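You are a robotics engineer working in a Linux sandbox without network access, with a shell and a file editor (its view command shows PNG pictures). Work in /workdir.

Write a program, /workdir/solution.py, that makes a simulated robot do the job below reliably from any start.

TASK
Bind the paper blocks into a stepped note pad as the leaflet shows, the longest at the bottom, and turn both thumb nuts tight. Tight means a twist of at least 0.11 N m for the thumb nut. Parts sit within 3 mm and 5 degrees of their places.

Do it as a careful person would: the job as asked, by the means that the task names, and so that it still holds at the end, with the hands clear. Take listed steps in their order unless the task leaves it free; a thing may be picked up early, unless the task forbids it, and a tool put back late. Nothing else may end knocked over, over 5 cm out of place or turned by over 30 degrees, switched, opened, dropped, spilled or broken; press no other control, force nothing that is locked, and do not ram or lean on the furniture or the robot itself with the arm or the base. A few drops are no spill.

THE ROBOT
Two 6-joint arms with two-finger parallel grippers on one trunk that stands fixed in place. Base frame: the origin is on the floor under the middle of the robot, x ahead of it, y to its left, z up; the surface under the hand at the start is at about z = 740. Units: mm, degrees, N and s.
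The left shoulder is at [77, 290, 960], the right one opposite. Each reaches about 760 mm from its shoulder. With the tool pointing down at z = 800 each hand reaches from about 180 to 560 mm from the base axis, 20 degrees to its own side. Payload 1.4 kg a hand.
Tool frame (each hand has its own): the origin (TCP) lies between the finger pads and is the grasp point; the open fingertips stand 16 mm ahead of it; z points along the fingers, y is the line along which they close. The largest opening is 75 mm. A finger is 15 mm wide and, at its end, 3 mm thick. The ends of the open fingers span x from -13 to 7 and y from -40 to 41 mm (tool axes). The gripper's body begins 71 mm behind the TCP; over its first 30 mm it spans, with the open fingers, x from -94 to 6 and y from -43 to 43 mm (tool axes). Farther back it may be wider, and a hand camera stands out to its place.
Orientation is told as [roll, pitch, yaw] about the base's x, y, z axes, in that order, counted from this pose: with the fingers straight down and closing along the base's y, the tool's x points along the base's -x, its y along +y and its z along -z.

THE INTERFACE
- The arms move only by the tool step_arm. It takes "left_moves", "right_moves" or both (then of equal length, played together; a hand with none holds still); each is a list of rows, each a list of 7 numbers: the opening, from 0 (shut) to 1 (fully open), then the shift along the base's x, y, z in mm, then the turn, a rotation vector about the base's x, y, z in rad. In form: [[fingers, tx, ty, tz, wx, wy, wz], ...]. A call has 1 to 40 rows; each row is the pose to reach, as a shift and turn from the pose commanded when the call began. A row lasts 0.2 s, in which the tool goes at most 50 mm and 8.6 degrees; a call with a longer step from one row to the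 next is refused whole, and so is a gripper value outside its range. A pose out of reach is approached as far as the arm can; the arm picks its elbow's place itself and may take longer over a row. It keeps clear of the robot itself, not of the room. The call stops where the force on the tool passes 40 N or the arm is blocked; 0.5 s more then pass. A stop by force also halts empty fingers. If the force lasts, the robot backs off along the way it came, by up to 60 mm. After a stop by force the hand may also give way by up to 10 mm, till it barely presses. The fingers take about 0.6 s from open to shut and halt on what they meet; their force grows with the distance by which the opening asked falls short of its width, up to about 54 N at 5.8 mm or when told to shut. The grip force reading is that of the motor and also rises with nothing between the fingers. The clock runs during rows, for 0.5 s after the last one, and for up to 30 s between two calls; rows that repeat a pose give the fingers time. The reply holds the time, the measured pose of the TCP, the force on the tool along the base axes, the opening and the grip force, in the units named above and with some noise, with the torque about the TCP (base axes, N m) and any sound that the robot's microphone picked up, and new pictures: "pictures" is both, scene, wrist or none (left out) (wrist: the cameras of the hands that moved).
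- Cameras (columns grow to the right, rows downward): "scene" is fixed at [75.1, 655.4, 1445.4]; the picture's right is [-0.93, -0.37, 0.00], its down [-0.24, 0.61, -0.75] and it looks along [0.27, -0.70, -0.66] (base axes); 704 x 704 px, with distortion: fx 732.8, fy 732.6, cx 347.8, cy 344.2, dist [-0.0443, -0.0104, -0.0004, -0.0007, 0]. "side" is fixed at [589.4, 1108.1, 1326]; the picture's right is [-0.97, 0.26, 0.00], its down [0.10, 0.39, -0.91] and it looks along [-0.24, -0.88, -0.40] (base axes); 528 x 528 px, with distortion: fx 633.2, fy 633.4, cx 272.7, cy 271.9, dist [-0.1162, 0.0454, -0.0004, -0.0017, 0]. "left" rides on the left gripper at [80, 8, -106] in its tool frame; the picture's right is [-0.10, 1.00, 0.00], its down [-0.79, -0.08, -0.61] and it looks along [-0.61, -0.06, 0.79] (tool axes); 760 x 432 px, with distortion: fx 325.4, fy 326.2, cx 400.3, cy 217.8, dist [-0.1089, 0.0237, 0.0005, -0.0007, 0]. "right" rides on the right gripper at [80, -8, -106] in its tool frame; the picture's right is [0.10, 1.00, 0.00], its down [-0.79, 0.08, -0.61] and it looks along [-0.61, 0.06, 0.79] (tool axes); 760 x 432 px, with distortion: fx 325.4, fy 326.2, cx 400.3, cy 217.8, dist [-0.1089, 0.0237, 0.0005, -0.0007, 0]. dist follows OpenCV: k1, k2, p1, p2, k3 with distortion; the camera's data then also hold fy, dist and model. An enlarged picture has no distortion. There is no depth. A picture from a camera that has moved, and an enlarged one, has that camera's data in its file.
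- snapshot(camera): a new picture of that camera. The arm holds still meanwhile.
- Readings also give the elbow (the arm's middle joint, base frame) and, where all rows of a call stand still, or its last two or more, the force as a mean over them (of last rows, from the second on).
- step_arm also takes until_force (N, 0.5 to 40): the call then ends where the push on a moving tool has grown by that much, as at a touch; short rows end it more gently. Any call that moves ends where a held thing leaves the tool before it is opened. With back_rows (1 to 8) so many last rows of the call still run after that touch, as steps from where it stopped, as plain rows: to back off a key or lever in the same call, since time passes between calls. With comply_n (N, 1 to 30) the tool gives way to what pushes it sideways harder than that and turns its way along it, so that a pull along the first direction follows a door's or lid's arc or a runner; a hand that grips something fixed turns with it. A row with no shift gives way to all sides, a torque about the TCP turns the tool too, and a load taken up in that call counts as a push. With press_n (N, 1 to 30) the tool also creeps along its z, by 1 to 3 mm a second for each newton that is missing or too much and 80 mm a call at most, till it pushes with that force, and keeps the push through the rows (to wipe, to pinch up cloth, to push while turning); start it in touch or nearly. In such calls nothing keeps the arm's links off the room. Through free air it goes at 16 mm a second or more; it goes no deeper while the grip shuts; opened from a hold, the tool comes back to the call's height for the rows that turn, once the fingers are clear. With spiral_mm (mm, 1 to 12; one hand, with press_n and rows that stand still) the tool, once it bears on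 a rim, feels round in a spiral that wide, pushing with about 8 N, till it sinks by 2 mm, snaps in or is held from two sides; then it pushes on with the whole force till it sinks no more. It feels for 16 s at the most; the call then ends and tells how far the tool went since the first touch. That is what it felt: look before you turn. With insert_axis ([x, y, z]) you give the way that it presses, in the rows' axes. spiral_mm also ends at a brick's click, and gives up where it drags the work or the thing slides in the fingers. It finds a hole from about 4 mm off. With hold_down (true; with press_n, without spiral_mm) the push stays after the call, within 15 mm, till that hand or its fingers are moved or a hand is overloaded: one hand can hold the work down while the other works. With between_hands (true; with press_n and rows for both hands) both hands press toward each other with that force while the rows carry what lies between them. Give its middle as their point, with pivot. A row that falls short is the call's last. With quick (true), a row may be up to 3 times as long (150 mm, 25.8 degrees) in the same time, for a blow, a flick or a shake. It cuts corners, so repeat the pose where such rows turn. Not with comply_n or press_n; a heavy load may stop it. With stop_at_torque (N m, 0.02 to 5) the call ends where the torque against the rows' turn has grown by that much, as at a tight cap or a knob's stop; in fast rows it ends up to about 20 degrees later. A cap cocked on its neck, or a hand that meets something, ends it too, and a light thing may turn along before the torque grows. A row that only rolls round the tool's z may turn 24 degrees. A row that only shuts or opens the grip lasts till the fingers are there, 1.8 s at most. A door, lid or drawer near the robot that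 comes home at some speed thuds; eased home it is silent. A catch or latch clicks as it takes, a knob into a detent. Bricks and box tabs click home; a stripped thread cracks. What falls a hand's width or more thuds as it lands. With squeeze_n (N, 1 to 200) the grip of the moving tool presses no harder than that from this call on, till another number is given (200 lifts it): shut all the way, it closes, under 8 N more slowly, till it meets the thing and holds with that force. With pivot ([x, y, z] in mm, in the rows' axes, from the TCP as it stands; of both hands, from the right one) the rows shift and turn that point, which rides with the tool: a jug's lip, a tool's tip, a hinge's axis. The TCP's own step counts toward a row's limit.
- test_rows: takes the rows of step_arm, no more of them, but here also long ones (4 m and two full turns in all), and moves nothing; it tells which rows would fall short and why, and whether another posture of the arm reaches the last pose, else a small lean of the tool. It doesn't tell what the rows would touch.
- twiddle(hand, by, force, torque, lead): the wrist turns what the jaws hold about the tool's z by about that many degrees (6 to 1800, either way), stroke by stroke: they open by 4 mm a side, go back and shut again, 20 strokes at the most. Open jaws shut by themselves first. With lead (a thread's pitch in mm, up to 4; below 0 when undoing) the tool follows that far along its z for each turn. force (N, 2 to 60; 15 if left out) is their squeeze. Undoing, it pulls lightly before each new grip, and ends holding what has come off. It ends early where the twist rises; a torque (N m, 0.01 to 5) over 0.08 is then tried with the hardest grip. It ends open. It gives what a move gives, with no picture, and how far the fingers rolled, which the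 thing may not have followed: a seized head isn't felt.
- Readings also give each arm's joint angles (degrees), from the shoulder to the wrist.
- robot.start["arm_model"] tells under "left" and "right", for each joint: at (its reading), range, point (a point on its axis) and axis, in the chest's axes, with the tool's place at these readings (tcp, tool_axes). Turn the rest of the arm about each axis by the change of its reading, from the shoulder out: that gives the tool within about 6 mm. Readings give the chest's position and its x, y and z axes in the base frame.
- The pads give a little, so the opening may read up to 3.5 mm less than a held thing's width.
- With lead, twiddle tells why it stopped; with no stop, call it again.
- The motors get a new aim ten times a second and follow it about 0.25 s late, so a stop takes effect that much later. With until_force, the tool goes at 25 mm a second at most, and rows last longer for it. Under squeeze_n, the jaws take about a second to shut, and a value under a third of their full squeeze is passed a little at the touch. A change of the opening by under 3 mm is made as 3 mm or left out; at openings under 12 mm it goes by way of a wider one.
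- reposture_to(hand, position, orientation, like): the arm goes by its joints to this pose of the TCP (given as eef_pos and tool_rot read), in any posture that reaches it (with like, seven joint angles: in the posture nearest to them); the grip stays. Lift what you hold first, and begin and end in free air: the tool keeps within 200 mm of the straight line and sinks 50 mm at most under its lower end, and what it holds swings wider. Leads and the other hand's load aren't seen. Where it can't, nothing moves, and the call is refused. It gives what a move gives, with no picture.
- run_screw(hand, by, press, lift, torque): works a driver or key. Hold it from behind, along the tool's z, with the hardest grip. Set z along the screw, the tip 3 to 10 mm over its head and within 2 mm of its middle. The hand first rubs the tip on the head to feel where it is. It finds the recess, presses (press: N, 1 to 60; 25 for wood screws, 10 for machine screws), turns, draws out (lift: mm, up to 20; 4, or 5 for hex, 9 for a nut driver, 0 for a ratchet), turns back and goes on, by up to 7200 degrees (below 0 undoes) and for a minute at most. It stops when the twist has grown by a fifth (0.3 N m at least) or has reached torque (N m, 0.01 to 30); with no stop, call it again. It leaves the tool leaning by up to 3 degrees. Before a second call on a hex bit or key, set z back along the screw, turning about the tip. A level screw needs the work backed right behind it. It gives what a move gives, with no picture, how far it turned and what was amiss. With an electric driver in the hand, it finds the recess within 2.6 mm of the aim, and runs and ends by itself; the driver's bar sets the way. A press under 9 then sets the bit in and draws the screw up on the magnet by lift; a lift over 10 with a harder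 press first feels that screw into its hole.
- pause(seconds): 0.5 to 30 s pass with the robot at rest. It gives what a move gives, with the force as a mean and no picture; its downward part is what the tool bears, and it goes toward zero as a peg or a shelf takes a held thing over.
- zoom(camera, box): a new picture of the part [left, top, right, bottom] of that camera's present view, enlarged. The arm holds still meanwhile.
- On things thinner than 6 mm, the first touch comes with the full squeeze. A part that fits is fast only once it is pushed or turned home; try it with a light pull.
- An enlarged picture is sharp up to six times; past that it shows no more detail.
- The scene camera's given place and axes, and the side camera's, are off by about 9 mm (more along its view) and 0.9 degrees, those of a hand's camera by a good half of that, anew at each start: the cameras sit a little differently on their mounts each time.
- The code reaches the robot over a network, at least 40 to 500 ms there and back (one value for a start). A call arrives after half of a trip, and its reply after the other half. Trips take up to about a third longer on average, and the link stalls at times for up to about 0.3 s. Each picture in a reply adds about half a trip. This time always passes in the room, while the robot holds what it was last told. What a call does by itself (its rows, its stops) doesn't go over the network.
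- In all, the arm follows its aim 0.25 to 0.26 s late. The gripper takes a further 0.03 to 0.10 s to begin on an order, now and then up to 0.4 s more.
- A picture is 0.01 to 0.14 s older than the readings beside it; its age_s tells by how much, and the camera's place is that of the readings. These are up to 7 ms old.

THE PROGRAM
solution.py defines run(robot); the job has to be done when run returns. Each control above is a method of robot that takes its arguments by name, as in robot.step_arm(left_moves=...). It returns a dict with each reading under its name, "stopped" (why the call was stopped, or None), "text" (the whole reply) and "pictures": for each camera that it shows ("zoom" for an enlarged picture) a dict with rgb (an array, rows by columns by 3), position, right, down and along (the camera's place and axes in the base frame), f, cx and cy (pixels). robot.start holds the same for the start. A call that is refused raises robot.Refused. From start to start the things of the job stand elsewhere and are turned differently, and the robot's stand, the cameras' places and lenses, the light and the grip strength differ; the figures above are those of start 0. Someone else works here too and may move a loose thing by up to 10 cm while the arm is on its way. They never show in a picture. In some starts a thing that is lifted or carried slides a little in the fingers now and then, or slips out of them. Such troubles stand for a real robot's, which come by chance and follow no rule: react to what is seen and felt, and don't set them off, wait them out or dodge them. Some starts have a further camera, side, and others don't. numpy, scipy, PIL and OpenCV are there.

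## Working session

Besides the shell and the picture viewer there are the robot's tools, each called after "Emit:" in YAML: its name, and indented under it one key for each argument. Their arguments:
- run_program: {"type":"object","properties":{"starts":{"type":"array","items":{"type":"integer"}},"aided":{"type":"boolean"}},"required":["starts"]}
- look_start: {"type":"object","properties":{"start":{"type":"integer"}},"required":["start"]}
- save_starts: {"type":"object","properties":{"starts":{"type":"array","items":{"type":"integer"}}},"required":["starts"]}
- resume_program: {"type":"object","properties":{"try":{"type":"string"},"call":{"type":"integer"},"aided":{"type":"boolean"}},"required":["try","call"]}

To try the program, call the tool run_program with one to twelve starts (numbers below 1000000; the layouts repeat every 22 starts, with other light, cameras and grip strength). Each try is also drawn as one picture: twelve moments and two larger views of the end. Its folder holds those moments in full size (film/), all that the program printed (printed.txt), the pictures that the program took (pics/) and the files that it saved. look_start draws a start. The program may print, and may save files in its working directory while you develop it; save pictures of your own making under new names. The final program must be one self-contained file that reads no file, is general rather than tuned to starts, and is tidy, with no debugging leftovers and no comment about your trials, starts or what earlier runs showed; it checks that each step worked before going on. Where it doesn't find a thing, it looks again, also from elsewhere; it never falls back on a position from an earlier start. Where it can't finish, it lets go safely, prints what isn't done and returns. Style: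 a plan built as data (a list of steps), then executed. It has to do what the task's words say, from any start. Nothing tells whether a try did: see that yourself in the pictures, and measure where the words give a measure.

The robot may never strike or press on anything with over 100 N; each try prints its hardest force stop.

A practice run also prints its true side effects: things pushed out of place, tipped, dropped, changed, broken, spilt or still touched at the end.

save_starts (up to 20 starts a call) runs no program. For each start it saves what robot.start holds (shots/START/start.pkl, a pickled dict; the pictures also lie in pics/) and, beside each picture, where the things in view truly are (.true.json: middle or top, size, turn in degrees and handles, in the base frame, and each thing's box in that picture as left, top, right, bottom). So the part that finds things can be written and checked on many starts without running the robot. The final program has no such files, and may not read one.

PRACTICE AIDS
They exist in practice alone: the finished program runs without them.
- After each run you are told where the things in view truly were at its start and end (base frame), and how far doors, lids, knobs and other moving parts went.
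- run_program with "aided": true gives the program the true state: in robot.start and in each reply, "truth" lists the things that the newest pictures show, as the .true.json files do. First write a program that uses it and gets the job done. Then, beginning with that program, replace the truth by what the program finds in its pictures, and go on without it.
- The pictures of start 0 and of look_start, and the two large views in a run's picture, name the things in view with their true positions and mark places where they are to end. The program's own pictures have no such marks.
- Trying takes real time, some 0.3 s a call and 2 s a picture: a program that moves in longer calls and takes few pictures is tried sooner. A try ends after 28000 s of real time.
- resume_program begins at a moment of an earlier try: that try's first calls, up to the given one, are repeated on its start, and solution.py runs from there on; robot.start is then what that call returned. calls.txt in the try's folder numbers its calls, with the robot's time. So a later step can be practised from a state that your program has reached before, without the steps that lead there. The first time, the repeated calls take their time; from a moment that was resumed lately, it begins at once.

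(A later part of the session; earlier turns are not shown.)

View /workdir/pics/z.png

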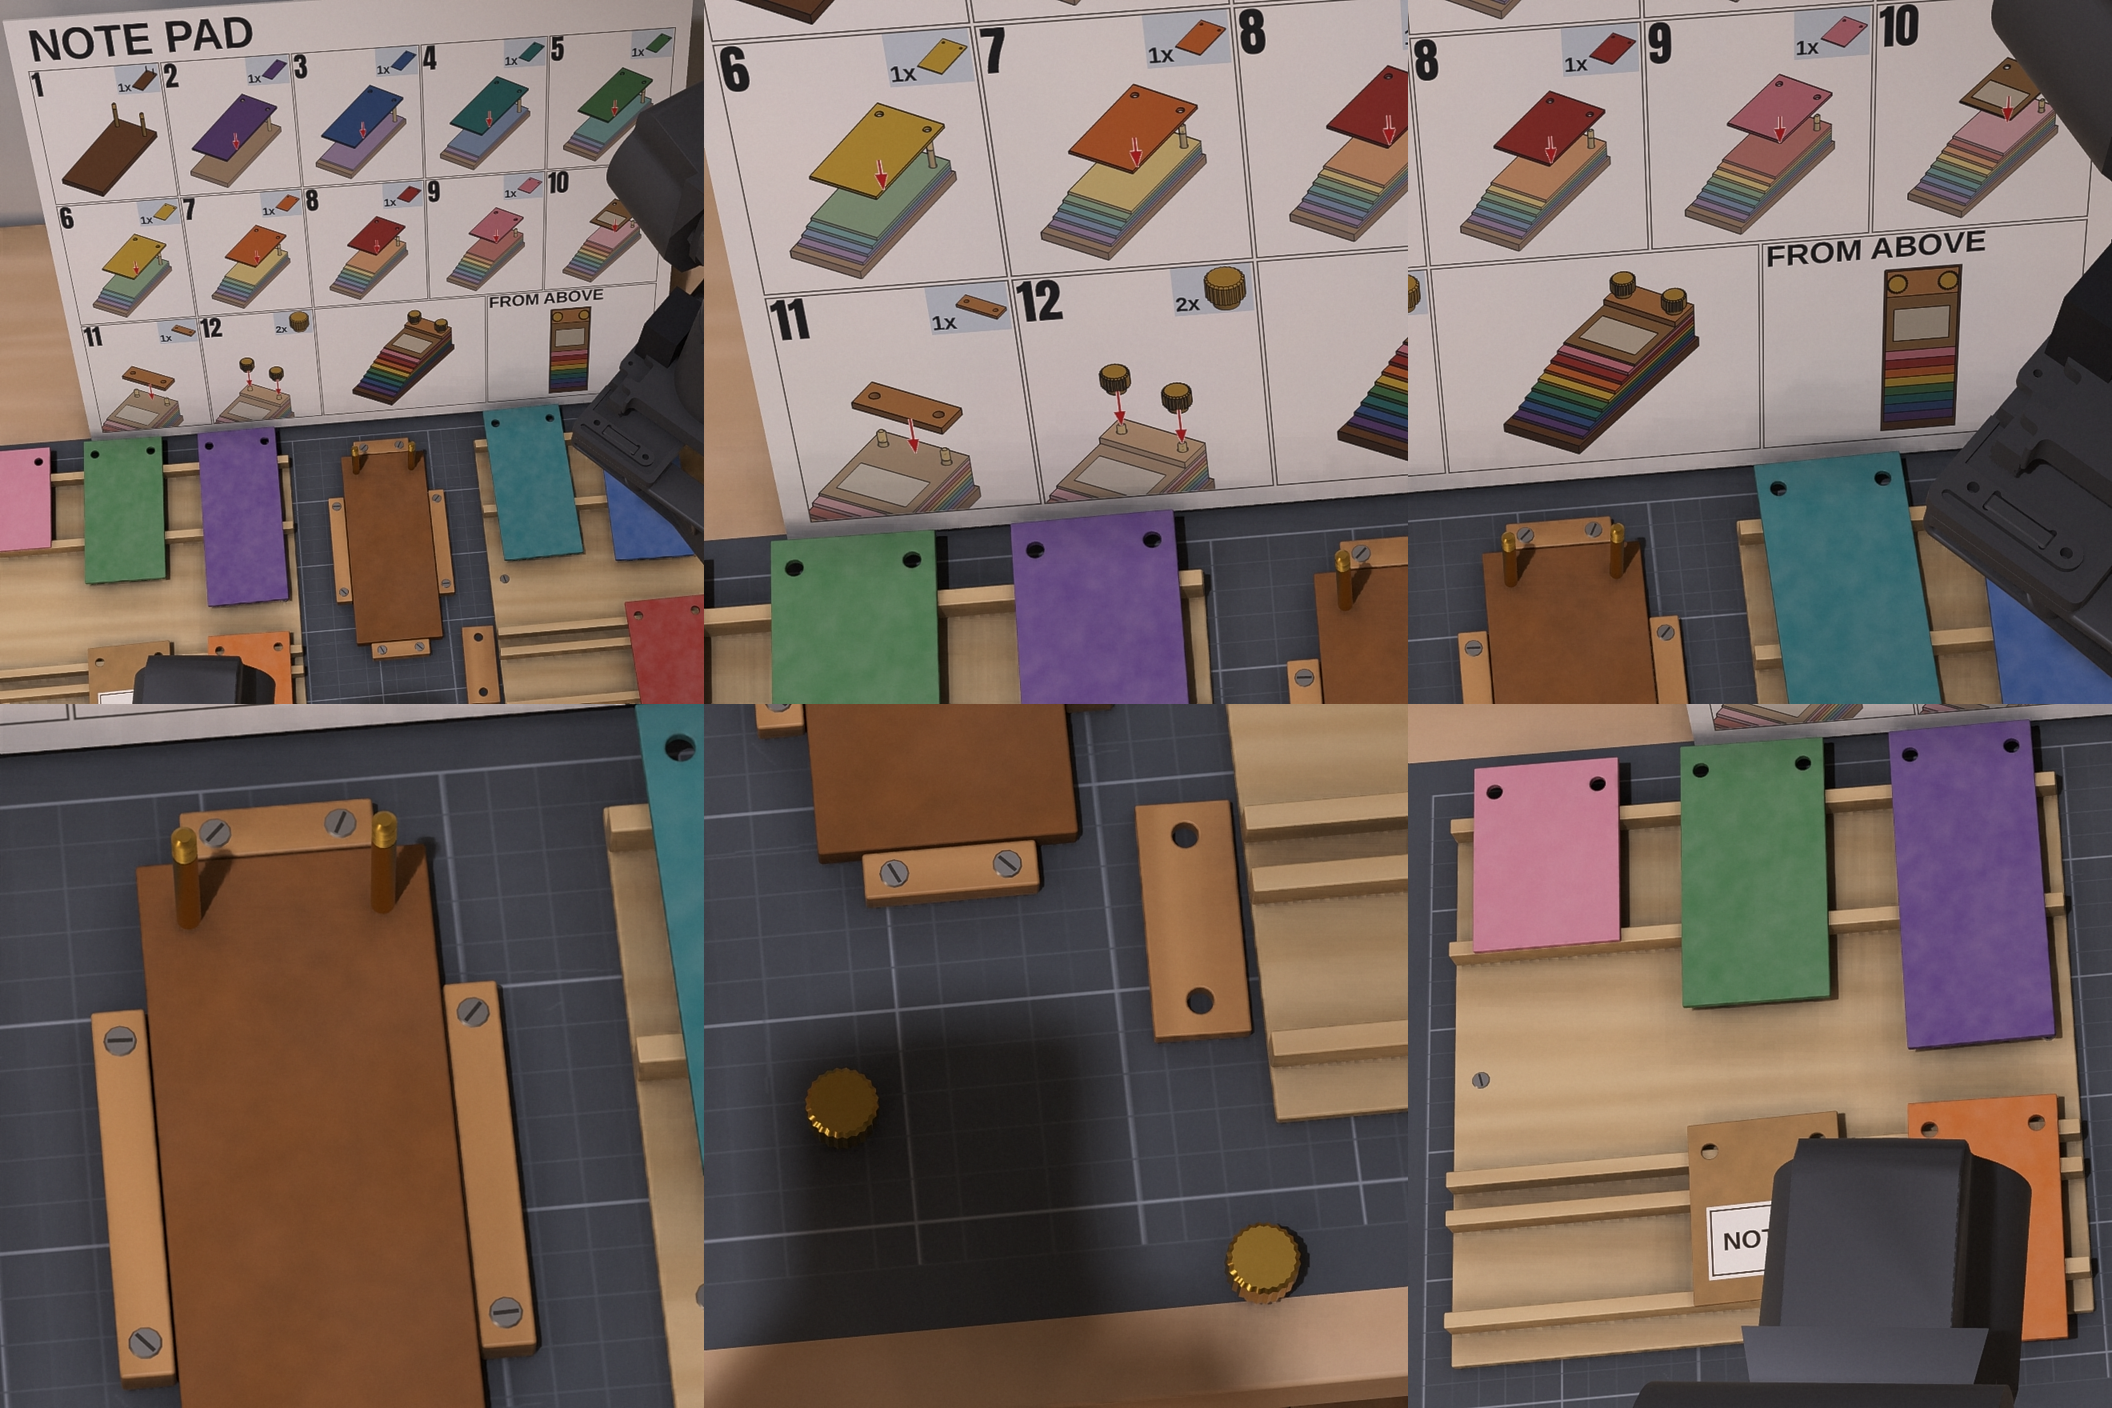

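View /workdir/runs/004_start3/film.png

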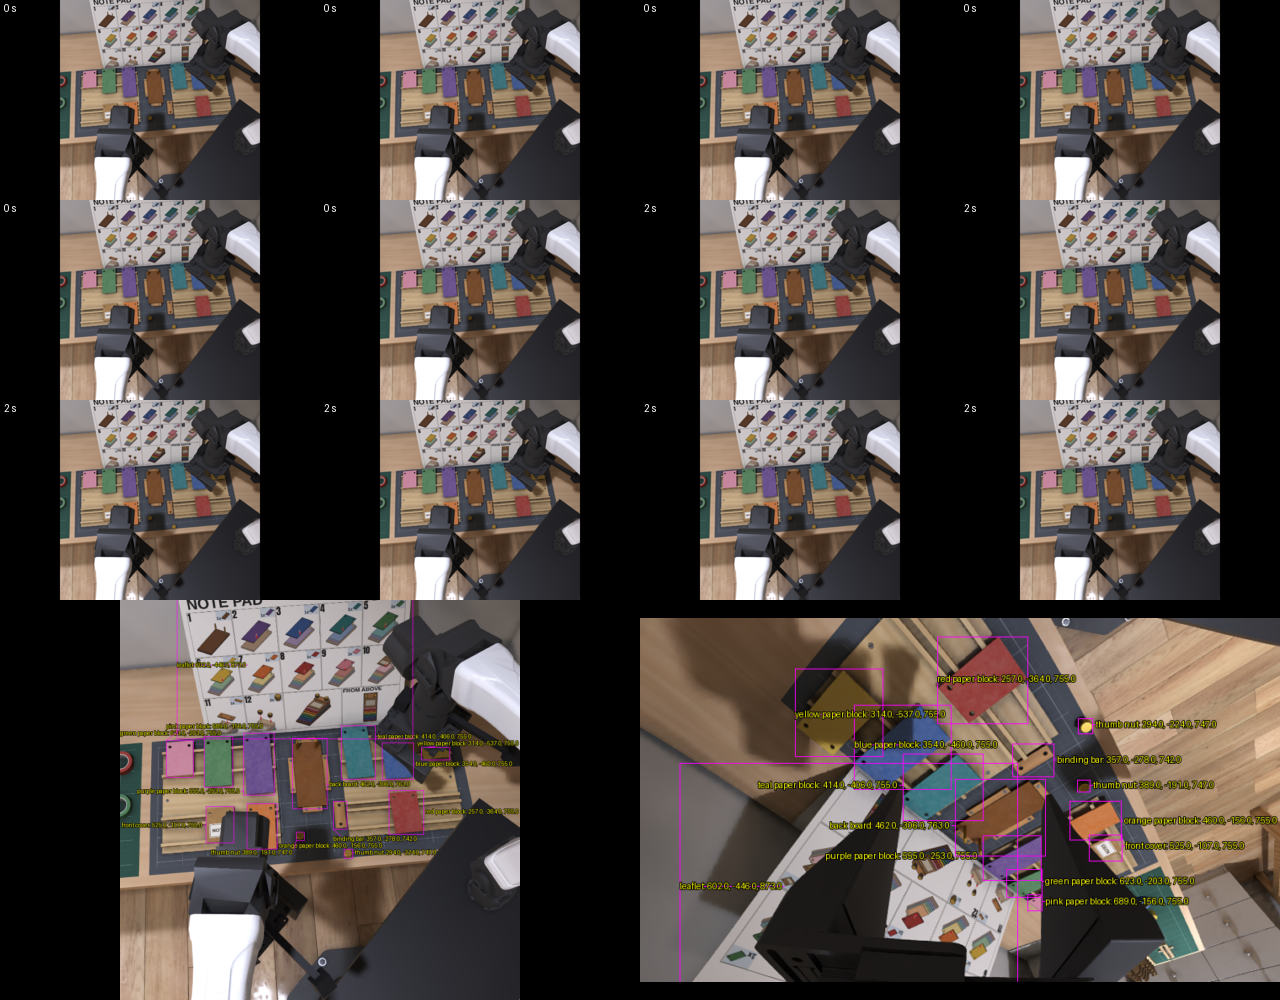

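```bash
cd /workdir; mkdir -p dev; cat > dev/kin.py <<'E'
import numpy as np, pickle
from scipy.spatial.transform import Rotation as Rot
from scipy.optimize import least_squares
R0=np.diag([-1.,1.,-1.])
def rv(v): return Rot.from_rotvec(v).as_matrix()
def T(R=np.eye(3),p=(0,0,0)):
    M=np.eye(4); M[:3,:3]=R; M[:3,3]=p; return M
class Arm:
    J=[0,1,3,4,5,6]
    def __init__(s,m,chest):
        s.at=np.array(m['at'])[s.J]; s.rng=np.array(m['range'])[s.J]
        s.pt=np.array(m['point'])[s.J]+chest; s.ax=np.array(m['axis'])[s.J]; s.ax/=np.linalg.norm(s.ax,axis=1)[:,None]
        s.M=T(Rot.from_matrix(np.array(m['tool_axes']).T).as_matrix(),np.array(m['tcp'])+chest)
    def fk(s,q):
        A=np.eye(4)
        for i in range(6):
            R=rv(s.ax[i]*np.radians(q[i]-s.at[i])); A=A@T(R,s.pt[i]-R@s.pt[i])
        return A@s.M
    def ik(s,G,q0=None):
        def f(q):
            A=s.fk(q); return np.r_[A[:3,3]-G[:3,3],200*Rot.from_matrix(A[:3,:3]@G[:3,:3].T).as_rotvec()]
        r=least_squares(f,s.at if q0 is None else q0,bounds=(s.rng[:,0],s.rng[:,1]))
        return r.x,np.linalg.norm(r.fun)
def tool(p,yaw,tilt):
    return T(rv([0,0,np.radians(yaw)])@rv([0,-np.radians(tilt),0])@R0,p)
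if __name__=='__main__':
    st=pickle.load(open('shots/0/start.pkl','rb'))
    A={h:Arm(st['arm_model'][h],np.array(st['chest position'])) for h in('left','right')}
    np.set_printoptions(precision=1,suppress=True,linewidth=150)
    print(np.linalg.norm(np.diff(A['left'].pt,axis=0),axis=1))
    for b in [(443,10,0),(493,10,0),(493,-40,0),(493,-90,0),(462,-306,-45),(543,60,0),(543,10,0)]:
        c,s_=np.cos(np.radians(b[2])),np.sin(np.radians(b[2]))
        for h in A:
            out=[]
            for u in (0,20,40,62):
                for t in range(0,70,2):
                    q,e=A[h].ik(tool((b[0]+u*c,b[1]+u*s_,790),b[2],t))
                    if e<0.5 and q[2]>30: break
                out.append(t)
            print(b,h,out,q)
E
python3 dev/kin.py
```

```text
[ 45.5 264.  252.2  83.9  53. ]
(443, 10, 0) left [0, 2, 8, 12] [32.6 73.5 30.3 66.  96.4 32. ]
(443, 10, 0) right [2, 6, 12, 16] [35.1 71.6 34.2 61.  99.1 34. ]
(493, 10, 0) left [10, 14, 20, 24] [ 31.8  72.7  33.2  53.4 102.4  29.5]
(493, 10, 0) right [14, 18, 22, 28] [ 34.2  71.3  36.9  48.1 105.3  31. ]
(493, -40, 0) left [18, 24, 28, 32] [ 37.4  74.6  31.3  47.7 108.8  33. ]
(493, -40, 0) right [6, 10, 16, 20] [28.5 71.9 34.2 56.2 99.4 27. ]
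(493, -90, 0) left [30, 34, 38, 44] [ 43.5  74.2  36.7  34.2 118.6  34.3]
(493, -90, 0) right [0, 4, 10, 14] [22.9 72.2 33.  61.8 95.4 22.3]
(462, -306, -45) left [66, 68, 68, 68] [ 57.4  95.9  13.8  -2.4 100.1   4.2]
(462, -306, -45) right [0, 0, 0, 0] [-9.6 57.3 63.1 59.6 90.  35.4]
(543, 60, 0) left [14, 20, 24, 30] [ 25.6  70.9  38.4  43.2 102.5  22.6]
(543, 60, 0) right [34, 38, 44, 48] [ 38.6  77.5  32.4  29.1 117.6  28.1]
(543, 10, 0) left [22, 26, 30, 36] [ 31.   73.4  35.4  39.3 107.6  25.9]
(543, 10, 0) right [24, 30, 34, 40] [ 33.3  72.6  38.5  33.8 110.7  26.7]
```

```bash
cd /workdir; cat > dev/h.py <<'E'
import numpy as np, pickle, time, os
from scipy.spatial.transform import Rotation as Rot
from kin import *
np.set_printoptions(precision=2,suppress=True,linewidth=170)
def pose(r,h):
    return T(Rot.from_euler('xyz',r[h+'_tool_rot'],degrees=True).as_matrix()@R0,r[h+'_eef_pos'])
def err(G,A): return np.r_[G[:3,3]-A[:3,3],Rot.from_matrix(G[:3,:3]@A[:3,:3].T).as_rotvec()]
def show(e): return np.r_[e[:3],np.degrees(e[3:])]
class H:
    def __init__(s,robot):
        s.robot=robot; s.r=robot.start; s.log=[]; s.grip={'left':1.,'right':1.}
        s.cmd={h:pose(s.r,h) for h in s.grip}
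        s.keep('start',s.r)
    def keep(s,tag,r):
        s.log.append((tag,r,{h:c.copy() for h,c in s.cmd.items()}))
    def save(s): pickle.dump(s.log,open('log.pkl','wb'))
    def rows(s,h,rows,tag='',**k):
        k.setdefault('pictures','none')
        s.r=s.robot.step_arm(**{h+'_moves':[list(map(float,x)) for x in rows]},**k)
        d=np.array(rows[-1][1:]); C=s.cmd[h]; s.cmd[h]=T(rv(d[3:])@C[:3,:3],C[:3,3]+d[:3])
        s.keep(tag,s.r); 
        if s.r['stopped']: print('STOP',s.r['stopped'])
        return s.r
    def by(s,h,d,v=30,w=6,hold=1,**k):
        d=np.array(d,float); n=int(max(1,np.ceil(np.linalg.norm(d[:3])/v),np.ceil(np.degrees(np.linalg.norm(d[3:]))/w)))
        return s.rows(h,[np.r_[s.grip[h],d*min(1,(i+1)/n)] for i in range(n+hold)],**k)
    def to(s,h,G,it=1,**k):
        for i in range(it):
            s.by(h,err(G,pose(s.r,h)),**k)
        return show(err(G,pose(s.r,h)))
    def snap(s,c,tag=''):
        r=s.robot.snapshot(camera=c); s.keep(tag,{**s.r,**r}); return r['pictures'][c]
    def zoom(s,c,box,tag=''):
        r=s.robot.zoom(camera=c,box=[int(b) for b in box]); s.keep(tag,{**s.r,**r}); return r['pictures']['zoom']
E
cat > solution.py <<'E'
import sys,os,time
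print(os.getcwd(),os.listdir('.'))
sys.path.insert(0,'/workdir/dev')
from h import *
def run(robot):
    s=H(robot); t0=time.time()
    print(s.to('right',tool((330,-300,950),0,0)))
    for k,(p,y,t) in enumerate([((400,100,950),0,0),((420,50,880),0,0),((430,10,850),0,15),((470,10,830),0,25),((500,10,820),0,30)]):
        G=tool(p,y,t)
        for i in range(4): print(k,i,s.to('left',G),s.r['left_wrist_force'],s.r['left_torque'],s.r['time'],time.time()-t0)
        s.snap('left','big'); print('snap',time.time()-t0)
    print(s.r['text'])
    p=s.zoom('left',[250,100,550,270]); print({k:(v.shape if k=='rgb' else v) for k,v in p.items()})
    p=s.zoom('left',[300,100,500,300]); print({k:(v.shape if k=='rgb' else v) for k,v in p.items()})
    p=s.zoom('left',[0,0,760,432]); print({k:(v.shape if k=='rgb' else v) for k,v in p.items()})
    for ax in range(3):
        for st in [2,2,2,2,2,-2,-2,-2,-2,-2]:
            d=np.zeros(6); d[ax]=st
            s.by('left',d,pictures='wrist',tag='small')
            print(ax,st,show(err(pose(s.r,'left'),G)),show(err(s.cmd['left'],G)),s.r['left_joint angles'],s.r['left_wrist_force'],time.time()-t0)
    s.snap('side'); s.snap('scene')
    print(s.to('right',T(rv([0,0,np.radians(75)])@rv([0,-np.radians(35),0])@R0,(420,-170,880)),it=2))
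    s.snap('right')
    s.grip['left']=0; s.by('left',np.zeros(6),hold=4,pictures='wrist'); print(s.r['text'])
    s.snap('right')
    s.save()
E
```

```text
(no output)
```

Emit:
run_program:
  starts: [1]
  aided: true

```text
start 1: the program ran to its end; ended at 73 s after 66 calls; force stops 0; side effects: none; picture: runs/005_start1/film.png
truly, at the start (base frame, mm): purple paper block middle [522.0, 113.0, 755.0], turned -89.0 degrees; blue paper block middle [526.0, -175.0, 755.0], turned -91.0 degrees; teal paper block middle [530.0, -95.0, 755.0], turned -89.0 degrees; green paper block middle [534.0, 196.0, 755.0], turned -91.0 degrees; yellow paper block middle [538.0, -259.0, 755.0], turned -89.0 degrees; orange paper block middle [385.0, 115.0, 755.0], turned -91.0 degrees; red paper block middle [389.0, -176.0, 755.0], turned -89.0 degrees; pink paper block middle [551.0, 287.0, 755.0], turned -91.0 degrees; front cover middle [397.0, 196.0, 755.0], turned -89.0 degrees; binding bar middle [361.0, -16.0, 742.0], turned -143.0 degrees; thumb nut middle [315.0, 48.0, 747.0], turned -88.0 degrees; thumb nut middle [301.0, -56.0, 747.0], turned -61.0 degrees; green tape roll middle [455.0, 400.0, 747.0], turned -90.0 degrees; back board middle [493.0, 10.0, 763.0], turned -90.0 degrees; blue tape roll middle [390.0, 475.0, 747.0], turned -90.0 degrees; red tape roll middle [552.0, 400.0, 747.0], turned -90.0 degrees
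truly, at the end (base frame, mm): purple paper block middle [522.0, 113.0, 755.0], turned -89.0 degrees; blue paper block middle [526.0, -175.0, 755.0], turned -91.0 degrees; teal paper block middle [530.0, -95.0, 755.0], turned -89.0 degrees; green paper block middle [534.0, 196.0, 755.0], turned -91.0 degrees; yellow paper block middle [538.0, -259.0, 755.0], turned -89.0 degrees; orange paper block middle [385.0, 115.0, 755.0], turned -91.0 degrees; red paper block middle [389.0, -176.0, 755.0], turned -89.0 degrees; pink paper block middle [551.0, 287.0, 755.0], turned -91.0 degrees; front cover middle [397.0, 196.0, 755.0], turned -89.0 degrees; binding bar middle [361.0, -16.0, 742.0], turned -143.0 degrees; thumb nut middle [315.0, 48.0, 747.0], turned -88.0 degrees; thumb nut middle [301.0, -56.0, 747.0], turned -61.0 degrees; back board middle [493.0, 10.0, 763.0], turned -90.0 degrees; leaflet middle [691.0, 10.0, 873.0], turned -90.0 degrees; green tape roll middle [455.0, 400.0, 747.0], turned -90.0 degrees; red tape roll middle [552.0, 400.0, 747.0], turned -90.0 degrees
 32.5, 107.3, 31.8] [-3.0, 2.6, 0.3] 46.89186239242554
2 2 [ 2.8   1.6   3.3   0.17 -0.4  -0.2 ] [ 1.2   1.6   1.7   0.36 -0.2  -0.26] [36.0, 48.8, 0.0, 73.0, 32.8, 107.3, 31.8] [-1.6, 1.3, 0.9] 48.02702021598816
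2 2 [ 1.7   1.9   3.2   0.26 -0.2  -0.35] [ 1.2   1.6   3.7   0.36 -0.2  -0.26] [36.1, 48.8, 0.0, 72.9, 33.1, 107.3, 31.8] [-0.9, 1.1, 0.4] 49.08910298347473
2 2 [ 2.3   3.8   3.1   0.43 -0.   -0.15] [ 1.2   1.6   5.7   0.36 -0.2  -0.26] [35.9, 48.9, 0.0, 72.8, 33.4, 107.3, 31.8] [-6.4, 4.2, -0.3] 50.17507863044739
2 2 [ 1.9   2.1   5.7   0.35 -0.1  -0.3 ] [ 1.2   1.6   7.7   0.36 -0.2  -0.26] [36.0, 48.8, 0.0, 72.3, 34.0, 107.3, 31.8] [0.2, 0.6, -0.6] 51.25433945655823
2 2 [ 1.    1.8   5.8   0.43 -0.   -0.25] [ 1.2   1.6   9.7   0.36 -0.2  -0.26] [36.1, 48.8, 0.0, 72.3, 34.1, 107.3, 31.9] [-0.8, -0.4, -0.2] 52.65123152732849
2 -2 [ 1.    1.9   5.8   0.43 -0.   -0.25] [ 1.2   1.6   7.7   0.36 -0.2  -0.26] [36.1, 48.8, 0.0, 72.3, 34.1, 107.3, 31.9] [1.2, -1.1, -0.1] 53.80483913421631
2 -2 [ 0.5   2.8   3.9   0.52  0.1  -0.2 ] [ 1.2   1.6   5.7   0.36 -0.2  -0.26] [36.1, 48.8, 0.0, 72.7, 33.8, 107.3, 31.9] [1.6, -1.6, -0.2] 54.90911793708801
2 -2 [ 1.5   2.6   3.7   0.35 -0.   -0.2 ] [ 1.2   1.6   3.7   0.36 -0.2  -0.26] [36.0, 48.8, 0.0, 72.8, 33.5, 107.3, 31.9] [0.4, -1.4, 0.5] 56.00939631462097
2 -2 [ 2.1   2.2   3.8   0.26 -0.2  -0.25] [ 1.2   1.6   1.7   0.36 -0.2  -0.26] [36.0, 48.8, 0.0, 72.8, 33.3, 107.3, 31.9] [0.0, -0.2, -0.2] 57.04685020446777
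2 -2 [ 2.6   2.    3.1   0.17 -0.4  -0.2 ] [ 1.2   1.6  -0.3   0.36 -0.2  -0.26] [36.0, 48.8, 0.0, 72.9, 32.9, 107.3, 31.9] [-0.1, 0.4, 0.7] 58.40658664703369
[-2.5  -0.8  -2.2  -0.07  0.53 -0.15]
time: 72.3
left_eef_pos: [501.8, 12.8, 818.3]
left_tool_rot: [0.3, -30.1, -0.3]
left_wrist_force: [1.5, -0.9, -0.2]
left_mean force: [0.46, -0.48, 0.02]
left_torque: [0.03, 0.02, -0.01]
left_opening: 0.0
left_finger_force: 44.6
left_joint angles: [36.0, 49.2, 0.0, 73.4, 32.4, 107.3, 31.9]
left_elbow: [238.1, 171.0, 1132.9]
right_eef_pos: [422.6, -169.5, 882.3]
right_tool_rot: [-0.6, -35.2, 75.4]
right_wrist_force: [-1.0, -1.2, 0.6]
right_mean force: [-1.07, -0.3, -0.1]
right_torque: [0.02, 0.02, -0.03]
right_opening: 75.0
right_finger_force: 0.0
right_joint angles: [11.9, 17.2, 0.0, 109.5, 35.2, 59.2, -58.3]
right_elbow: [156.0, -279.9, 1211.9]
left joints allow a turn about the tool's z of: [150.0, -80.0]
chest position: [-0.0, -0.0, 959.8]
chest axes: [[1.0, 0.0, 0.0], [0.0, 1.0, 0.0], [0.0, 0.0, 1.0]]
```

```bash
cd /workdir; ls runs/005_start1 runs/005_start1/pics | head -20; cut -c1-220 runs/005_start1/printed.txt | head -80; python3 - <<'E'
import cv2,glob,numpy as np
fs=sorted(glob.glob('runs/005_start1/pics/*.png'))
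print([f.split('/')[-1] for f in fs])
E
```

```text
runs/005_start1:
calls.txt
film
film.png
log.pkl
pics
printed.txt
solution.py

runs/005_start1/pics:
000_left.json
000_left.png
000_right.json
000_right.png
000_scene.json
000_scene.png
000_side.json
000_side.png
007_left.json
007_left.png
/workdir/runs/005_start1 ['.link', 'solution.py', 'printed.txt', 'pics']
[ 0.5 -0.5 -1.9  0.1 -0.3 -0.1]
0 0 [ 0.3  0.3 -2.6  0.   0.3  0.1] [-4.3, 2.0, -2.2] [-0.03, -0.01, -0.04] 4.0 2.3794748783111572
0 1 [-0.2  0.5 -0.5  0.1  0.   0. ] [-4.1, 2.3, -0.7] [-0.01, -0.07, -0.05] 5.0 2.9406399726867676
0 2 [ 0.2 -0.3  1.   0.1 -0.2 -0. ] [0.1, 0.2, 0.4] [0.02, 0.03, -0.01] 6.2 3.952157974243164
0 3 [ 0.2 -0.3  1.1  0.1 -0.2 -0. ] [0.6, -0.3, -0.5] [0.0, -0.01, -0.03] 7.2 4.533987760543823
snap 5.402081727981567
1 0 [-0.4 -3.5 -0.2 -0.2 -0.2  0. ] [-1.9, 0.8, -1.2] [0.03, 0.02, 0.01] 9.1 6.013806343078613
1 1 [-1.3  2.1 -0.3  0.1  0.2  0.1] [-1.3, 1.5, 0.0] [0.01, 0.0, 0.01] 10.2 6.504156112670898
1 2 [ 1.2  0.1  3.7 -0.2 -0.3  0.1] [1.6, -1.3, -0.1] [0.0, -0.01, 0.0] 11.3 7.37514328956604
1 3 [ 1.   0.9  1.1 -0.1 -0.2 -0.2] [7.4, -4.9, -0.4] [-0.02, 0.03, -0.04] 12.4 7.836158514022827
snap 8.682695627212524
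2 0 [ 0.2   1.   -1.2   0.1   0.1   0.13] [0.9, -1.9, 0.7] [0.03, 0.03, 0.02] 14.2 9.441739559173584
2 1 [ 1.3  -0.4   1.4  -0.1  -0.1   0.07] [1.1, -1.7, 1.6] [-0.04, 0.0, -0.01] 15.3 9.881189107894897
2 2 [-0.1 -0.7  0.6  0.   0.   0. ] [0.0, 0.7, -0.2] [-0.02, 0.0, -0.04] 16.4 11.316495895385742
2 3 [-1.5   0.6  -1.8   0.19  0.2  -0.05] [-0.2, -0.4, -0.6] [0.0, -0.02, 0.02] 17.5 11.856292486190796
snap 12.797982454299927
3 0 [-2.4   0.9  -7.1   0.54  0.6  -0.24] [-0.1, -0.9, 0.6] [0.02, 0.03, 0.01] 19.1 13.341458320617676
3 1 [ 0.3  -0.5   1.8  -0.09 -0.1  -0.14] [0.6, -0.2, 0.7] [-0.03, 0.03, -0.01] 20.2 13.936547040939331
3 2 [ 0.6  -1.1   3.8  -0.27  0.    0.17] [-0.7, -0.7, 0.7] [-0.01, 0.01, 0.01] 21.3 14.44377851486206
3 3 [-1.3  -0.1  -0.8  -0.18  0.    0.12] [-0.2, 0.1, 0.4] [-0.01, -0.01, -0.02] 22.4 15.368528366088867
snap 16.235658407211304
4 0 [ 4.3   2.2  -3.5   0.17 -0.4   0.2 ] [-2.3, 1.2, -0.4] [-0.01, -0.01, 0.02] 24.0 16.841384410858154
4 1 [-0.4   0.1   1.8   0.09  0.   -0.25] [-0.9, 0.6, 1.3] [0.04, 0.02, 0.06] 25.1 17.320597648620605
4 2 [-0.7   0.    1.4   0.09  0.1  -0.35] [-0.4, -0.2, 0.2] [-0.02, 0.08, 0.03] 26.2 17.79351782798767
4 3 [-0.9  -0.5   0.9  -0.17  0.1   0.2 ] [0.3, -0.8, -0.9] [-0.01, -0.03, 0.03] 27.3 18.387371301651
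snap 19.72290849685669
time: 27.3
left_eef_pos: [500.9, 10.5, 819.1]
left_tool_rot: [0.2, -30.1, -0.3]
left_wrist_force: [0.3, -0.8, -0.9]
left_torque: [-0.01, -0.03, 0.03]
left_opening: 75.0
left_finger_force: 0.0
left_joint angles: [36.3, 49.3, 0.0, 73.0, 32.7, 107.3, 32.1]
left_elbow: [237.0, 169.8, 1131.8]
right_eef_pos: [330.3, -299.6, 952.1]
right_tool_rot: [0.0, 0.1, -0.1]
right_wrist_force: [-0.3, 0.7, -1.5]
right_torque: [0.04, 0.01, 0.01]
right_opening: 75.0
right_finger_force: 0.0
right_joint angles: [0.1, 9.6, 0.0, 100.5, 70.0, 90.0, 0.2]
right_elbow: [123.9, -300.0, 1220.0]
left joints allow a turn about the tool's z of: [150.0, -80.0]
chest position: [-0.0, -0.0, 959.8]
chest axes: [[1.0, 0.0, 0.0], [0.0, 1.0, 0.0], [0.0, 0.0, 1.0]]
{'position': array([379.3,  17.8, 870.4]), 'right': array([0.09, 0.99, 0.05]), 'down': array([ 0.37, -0.08,  0.92]), 'along': array([ 0.92, -0.06, -0.38]), 'f': 793.4, 'cx': 380.2, 'cy': 300.9, 'age_s': 0.039, 'rgb': (43
{'position': array([379.3,  17.8, 870.4]), 'right': array([0.09, 0.99, 0.05]), 'down': array([ 0.37, -0.08,  0.92]), 'along': array([ 0.92, -0.06, -0.38]), 'f': 692.4, 'cx': 380.3, 'cy': 256.6, 'age_s': 0.039, 'rgb': (43
{'position': array([379.3,  17.8, 870.4]), 'right': array([0.09, 0.99, 0.05]), 'down': array([ 0.37, -0.08,  0.92]), 'along': array([ 0.92, -0.06, -0.38]), 'f': 284.8, 'cx': 398.6, 'cy': 219.4, 'age_s': 0.019, 'rgb': (43
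0 2 [ 2.   -0.6   0.4   0.09 -0.3  -0.25] [ 3.2   1.6  -0.3   0.36 -0.2  -0.26] [36.3, 49.4, 0.0, 72.6, 32.8, 107.3, 32.1] [-1.4, 0.8, 0.5] 23.596983432769775
0 2 [ 5.  -0.4  2.6 -0.  -0.5 -0.2] [ 5.2   1.6  -0.3   0.36 -0.2  -0.26] [36.1, 49.5, 0.0, 71.9, 33.1, 107.3, 31.9] [-2.4, 1.4, 0.0] 24.893423795700073
0 2 [ 8.4   0.9   2.8   0.09 -0.6  -0.05] [ 7.2   1.6  -0.3   0.36 -0.2  -0.26] [35.8, 49.9, 0.0, 71.2, 33.3, 107.3, 31.7] [-1.6, 0.6, 0.3] 26.26726770401001
0 2 [ 9.9   0.7   2.6   0.09 -0.7  -0.05] [ 9.2   1.6  -0.3   0.36 -0.2  -0.26] [35.7, 50.2, 0.0, 70.6, 33.5, 107.3, 31.6] [-1.6, 0.7, 0.4] 27.441828727722168
0 2 [12.1  -0.5   2.3   0.09 -0.7  -0.05] [11.2   1.6  -0.3   0.36 -0.2  -0.26] [35.7, 50.8, 0.0, 69.6, 33.9, 107.3, 31.6] [-2.0, 1.7, 1.7] 28.890536069869995
0 -2 [11.9 -0.6  2.4 -0.  -0.7 -0.1] [ 9.2   1.6  -0.3   0.36 -0.2  -0.26] [35.7, 50.8, 0.0, 69.6, 33.8, 107.3, 31.6] [0.9, -0.2, 0.9] 30.002270221710205
0 -2 [ 8.2   1.7  -1.9   0.52 -0.1  -0.1 ] [ 7.2   1.6  -0.3   0.36 -0.2  -0.26] [35.7, 50.7, 0.0, 70.6, 33.7, 107.3, 31.6] [0.7, -0.6, 0.5] 31.08553719520569
0 -2 [ 4.7  3.5 -5.3  0.7  0.3 -0.2] [ 5.2   1.6  -0.3   0.36 -0.2  -0.26] [35.8, 50.4, 0.0, 71.8, 33.2, 107.3, 31.6] [1.9, -1.4, 0.1] 32.23308253288269
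0 -2 [ 2.2   4.3  -5.2   0.78  0.3  -0.25] [ 3.2   1.6  -0.3   0.36 -0.2  -0.26] [35.9, 49.9, 0.0, 72.8, 32.8, 107.3, 31.6] [1.4, -1.7, -1.1] 33.29416251182556
0 -2 [ 0.2   5.2  -4.5   0.78  0.3  -0.25] [ 1.2   1.6  -0.3   0.36 -0.2  -0.26] [35.9, 49.2, 0.0, 73.7, 32.5, 107.3, 31.6] [5.4, -4.2, -1.1] 34.636502742767334
1 2 [ 0.6   6.1  -4.8   0.78  0.3  -0.15] [ 1.2   3.6  -0.3   0.36 -0.2  -0.26] [35.8, 49.3, 0.0, 73.7, 32.4, 107.3, 31.6] [2.1, -1.3, -1.5] 35.810731410980225
1 2 [ 0.6   7.1  -5.1   0.78  0.3  -0.15] [ 1.2   5.6  -0.3   0.36 -0.2  -0.26] [35.7, 49.1, 0.0, 74.1, 32.2, 107.3, 31.6] [2.1, -1.5, 0.1] 37.05963492393494
1 2 [ 0.4   8.6  -5.4   0.78  0.3  -0.05] [ 1.2   7.6  -0.3   0.36 -0.2  -0.26] [35.6, 48.9, 0.0, 74.7, 31.8, 107.3, 31.5] [2.6, -2.6, -0.6] 38.25229454040527
1 2 [ 0.3  10.1  -5.5   0.78  0.2  -0.05] [ 1.2   9.6  -0.3   0.36 -0.2  -0.26] [35.5, 48.6, 0.0, 75.2, 31.5, 107.3, 31.4] [1.3, -1.8, -0.8] 39.36515474319458
1 2 [ 0.3  11.3  -5.2   0.78  0.1  -0.05] [ 1.2  11.6  -0.3   0.36 -0.2  -0.26] [35.4, 48.4, 0.0, 75.6, 31.3, 107.3, 31.3] [0.9, -2.1, -0.8] 40.74070858955383
1 -2 [ 0.1  10.9  -5.2   0.78  0.1  -0.05] [ 1.2   9.6  -0.3   0.36 -0.2  -0.26] [35.4, 48.4, 0.0, 75.5, 31.3, 107.3, 31.3] [0.7, 0.0, 0.0] 42.0189323425293
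1 -2 [-0.5  10.   -5.1   0.69  0.1  -0.2 ] [ 1.2   7.6  -0.3   0.36 -0.2  -0.26] [35.5, 48.4, 0.0, 75.5, 31.3, 107.3, 31.3] [-0.1, 0.8, -0.8] 43.196839332580566
1 -2 [ 1.6   7.2  -1.8   0.43 -0.3  -0.15] [ 1.2   5.6  -0.3   0.36 -0.2  -0.26] [35.7, 48.5, 0.0, 74.8, 31.6, 107.3, 31.5] [-1.1, 1.3, -0.2] 44.27361297607422
1 -2 [ 2.6   4.1   1.2   0.17 -0.5  -0.3 ] [ 1.2   3.6  -0.3   0.36 -0.2  -0.26] [35.8, 48.7, 0.0, 73.8, 32.1, 107.3, 31.6] [-4.6, 5.1, -0.6] 45.38073182106018
1 -2 [ 2.6   1.6   2.1   0.09 -0.5  -0.25] [ 1.2   1.6  -0.3   0.36 -0.2  -0.26] [36.1, 48.8, 0.0, 73.2, 32.5, 107.3, 31.8] [-3.0, 2.6, 0.3] 46.89186239242554
2 2 [ 2.8   1.6   3.3   0.17 -0.4  -0.2 ] [ 1.2   1.6   1.7   0.36 -0.2  -0.26] [36.0, 48.8, 0.0, 73.0, 32.8, 107.3, 31.8] [-1.6, 1.3, 0.9] 48.02702021598816
2 2 [ 1.7   1.9   3.2   0.26 -0.2  -0.35] [ 1.2   1.6   3.7   0.36 -0.2  -0.26] [36.1, 48.8, 0.0, 72.9, 33.1, 107.3, 31.8] [-0.9, 1.1, 0.4] 49.08910298347473
2 2 [ 2.3   3.8   3.1   0.43 -0.   -0.15] [ 1.2   1.6   5.7   0.36 -0.2  -0.26] [35.9, 48.9, 0.0, 72.8, 33.4, 107.3, 31.8] [-6.4, 4.2, -0.3] 50.17507863044739
2 2 [ 1.9   2.1   5.7   0.35 -0.1  -0.3 ] [ 1.2   1.6   7.7   0.36 -0.2  -0.26] [36.0, 48.8, 0.0, 72.3, 34.0, 107.3, 31.8] [0.2, 0.6, -0.6] 51.25433945655823
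2 2 [ 1.    1.8   5.8   0.43 -0.   -0.25] [ 1.2   1.6   9.7   0.36 -0.2  -0.26] [36.1, 48.8, 0.0, 72.3, 34.1, 107.3, 31.9] [-0.8, -0.4, -0.2] 52.65123152732849
2 -2 [ 1.    1.9   5.8   0.43 -0.   -0.25] [ 1.2   1.6   7.7   0.36 -0.2  -0.26] [36.1, 48.8, 0.0, 72.3, 34.1, 107.3, 31.9] [1.2, -1.1, -0.1] 53.80483913421631
2 -2 [ 0.5   2.8   3.9   0.52  0.1  -0.2 ] [ 1.2   1.6   5.7   0.36 -0.2  -0.26] [36.1, 48.8, 0.0, 72.7, 33.8, 107.3, 31.9] [1.6, -1.6, -0.2] 54.90911793708801
2 -2 [ 1.5   2.6   3.7   0.35 -0.   -0.2 ] [ 1.2   1.6   3.7   0.36 -0.2  -0.26] [36.0, 48.8, 0.0, 72.8, 33.5, 107.3, 31.9] [0.4, -1.4, 0.5] 56.00939631462097
2 -2 [ 2.1   2.2   3.8   0.26 -0.2  -0.25] [ 1.2   1.6   1.7   0.36 -0.2  -0.26] [36.0, 48.8, 0.0, 72.8, 33.3, 107.3, 31.9] [0.0, -0.2, -0.2] 57.04685020446777
2 -2 [ 2.6   2.    3.1   0.17 -0.4  -0.2 ] [ 1.2   1.6  -0.3   0.36 -0.2  -0.26] [36.0, 48.8, 0.0, 72.9, 32.9, 107.3, 31.9] [-0.1, 0.4, 0.7] 58.40658664703369
['000_left.png', '000_right.png', '000_scene.png', '000_side.png', '007_left.png', '013_left.png', '019_left.png', '025_left.png', '031_left.png', '032_zoom.png', '033_zoom.png', '034_zoom.png', '035_left.png', '036_left.png', '037_left.png', '038_left.png', '040_left.png', '041_left.png', '042_left.png', '043_left.png', '044_left.png', '046_left.png', '047_left.png', '048_left.png', '049_left.png', '050_left.png', '052_left.png', '053_left.png', '054_left.png', '055_left.png', '056_left.png', '058_left.png', '059_left.png', '060_left.png', '061_left.png', '062_left.png', '064_left.png', '065_left.png', '066_left.png', '067_left.png', '068_left.png', '070_left.png', '071_side.png', '072_scene.png', '075_right.png', '077_left.png', '078_right.png']
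```

```bash
cd /workdir; cat > dev/mont.py <<'E'
import cv2,sys,numpy as np
def mont(ims,cols=2,out='/workdir/pics/z.png',scale=1.0):
    ims=[cv2.imread(f) if isinstance(f,str) else f for f in ims]
    if scale!=1: ims=[cv2.resize(i,None,fx=scale,fy=scale,interpolation=cv2.INTER_AREA) for i in ims]
    h=max(i.shape[0] for i in ims); w=max(i.shape[1] for i in ims)
    rows=-(-len(ims)//cols); M=np.zeros((rows*h,cols*w,3),np.uint8)
    for k,i in enumerate(ims): M[k//cols*h:k//cols*h+i.shape[0],k%cols*w:k%cols*w+i.shape[1]]=i if i.ndim==3 else i[...,None]
    cv2.imwrite(out,M)
if __name__=='__main__':
    d=sys.argv[1]; mont([f'{d}/pics/{n}.png' for n in sys.argv[2:]])
E
python3 dev/mont.py runs/005_start1 007_left 019_left 031_left 032_zoom 033_zoom 077_left 075_right 078_right; cp pics/z.png pics/z1.png;  python3 dev/mont.py runs/005_start1 071_side 072_scene
```

```text
(no output)
```

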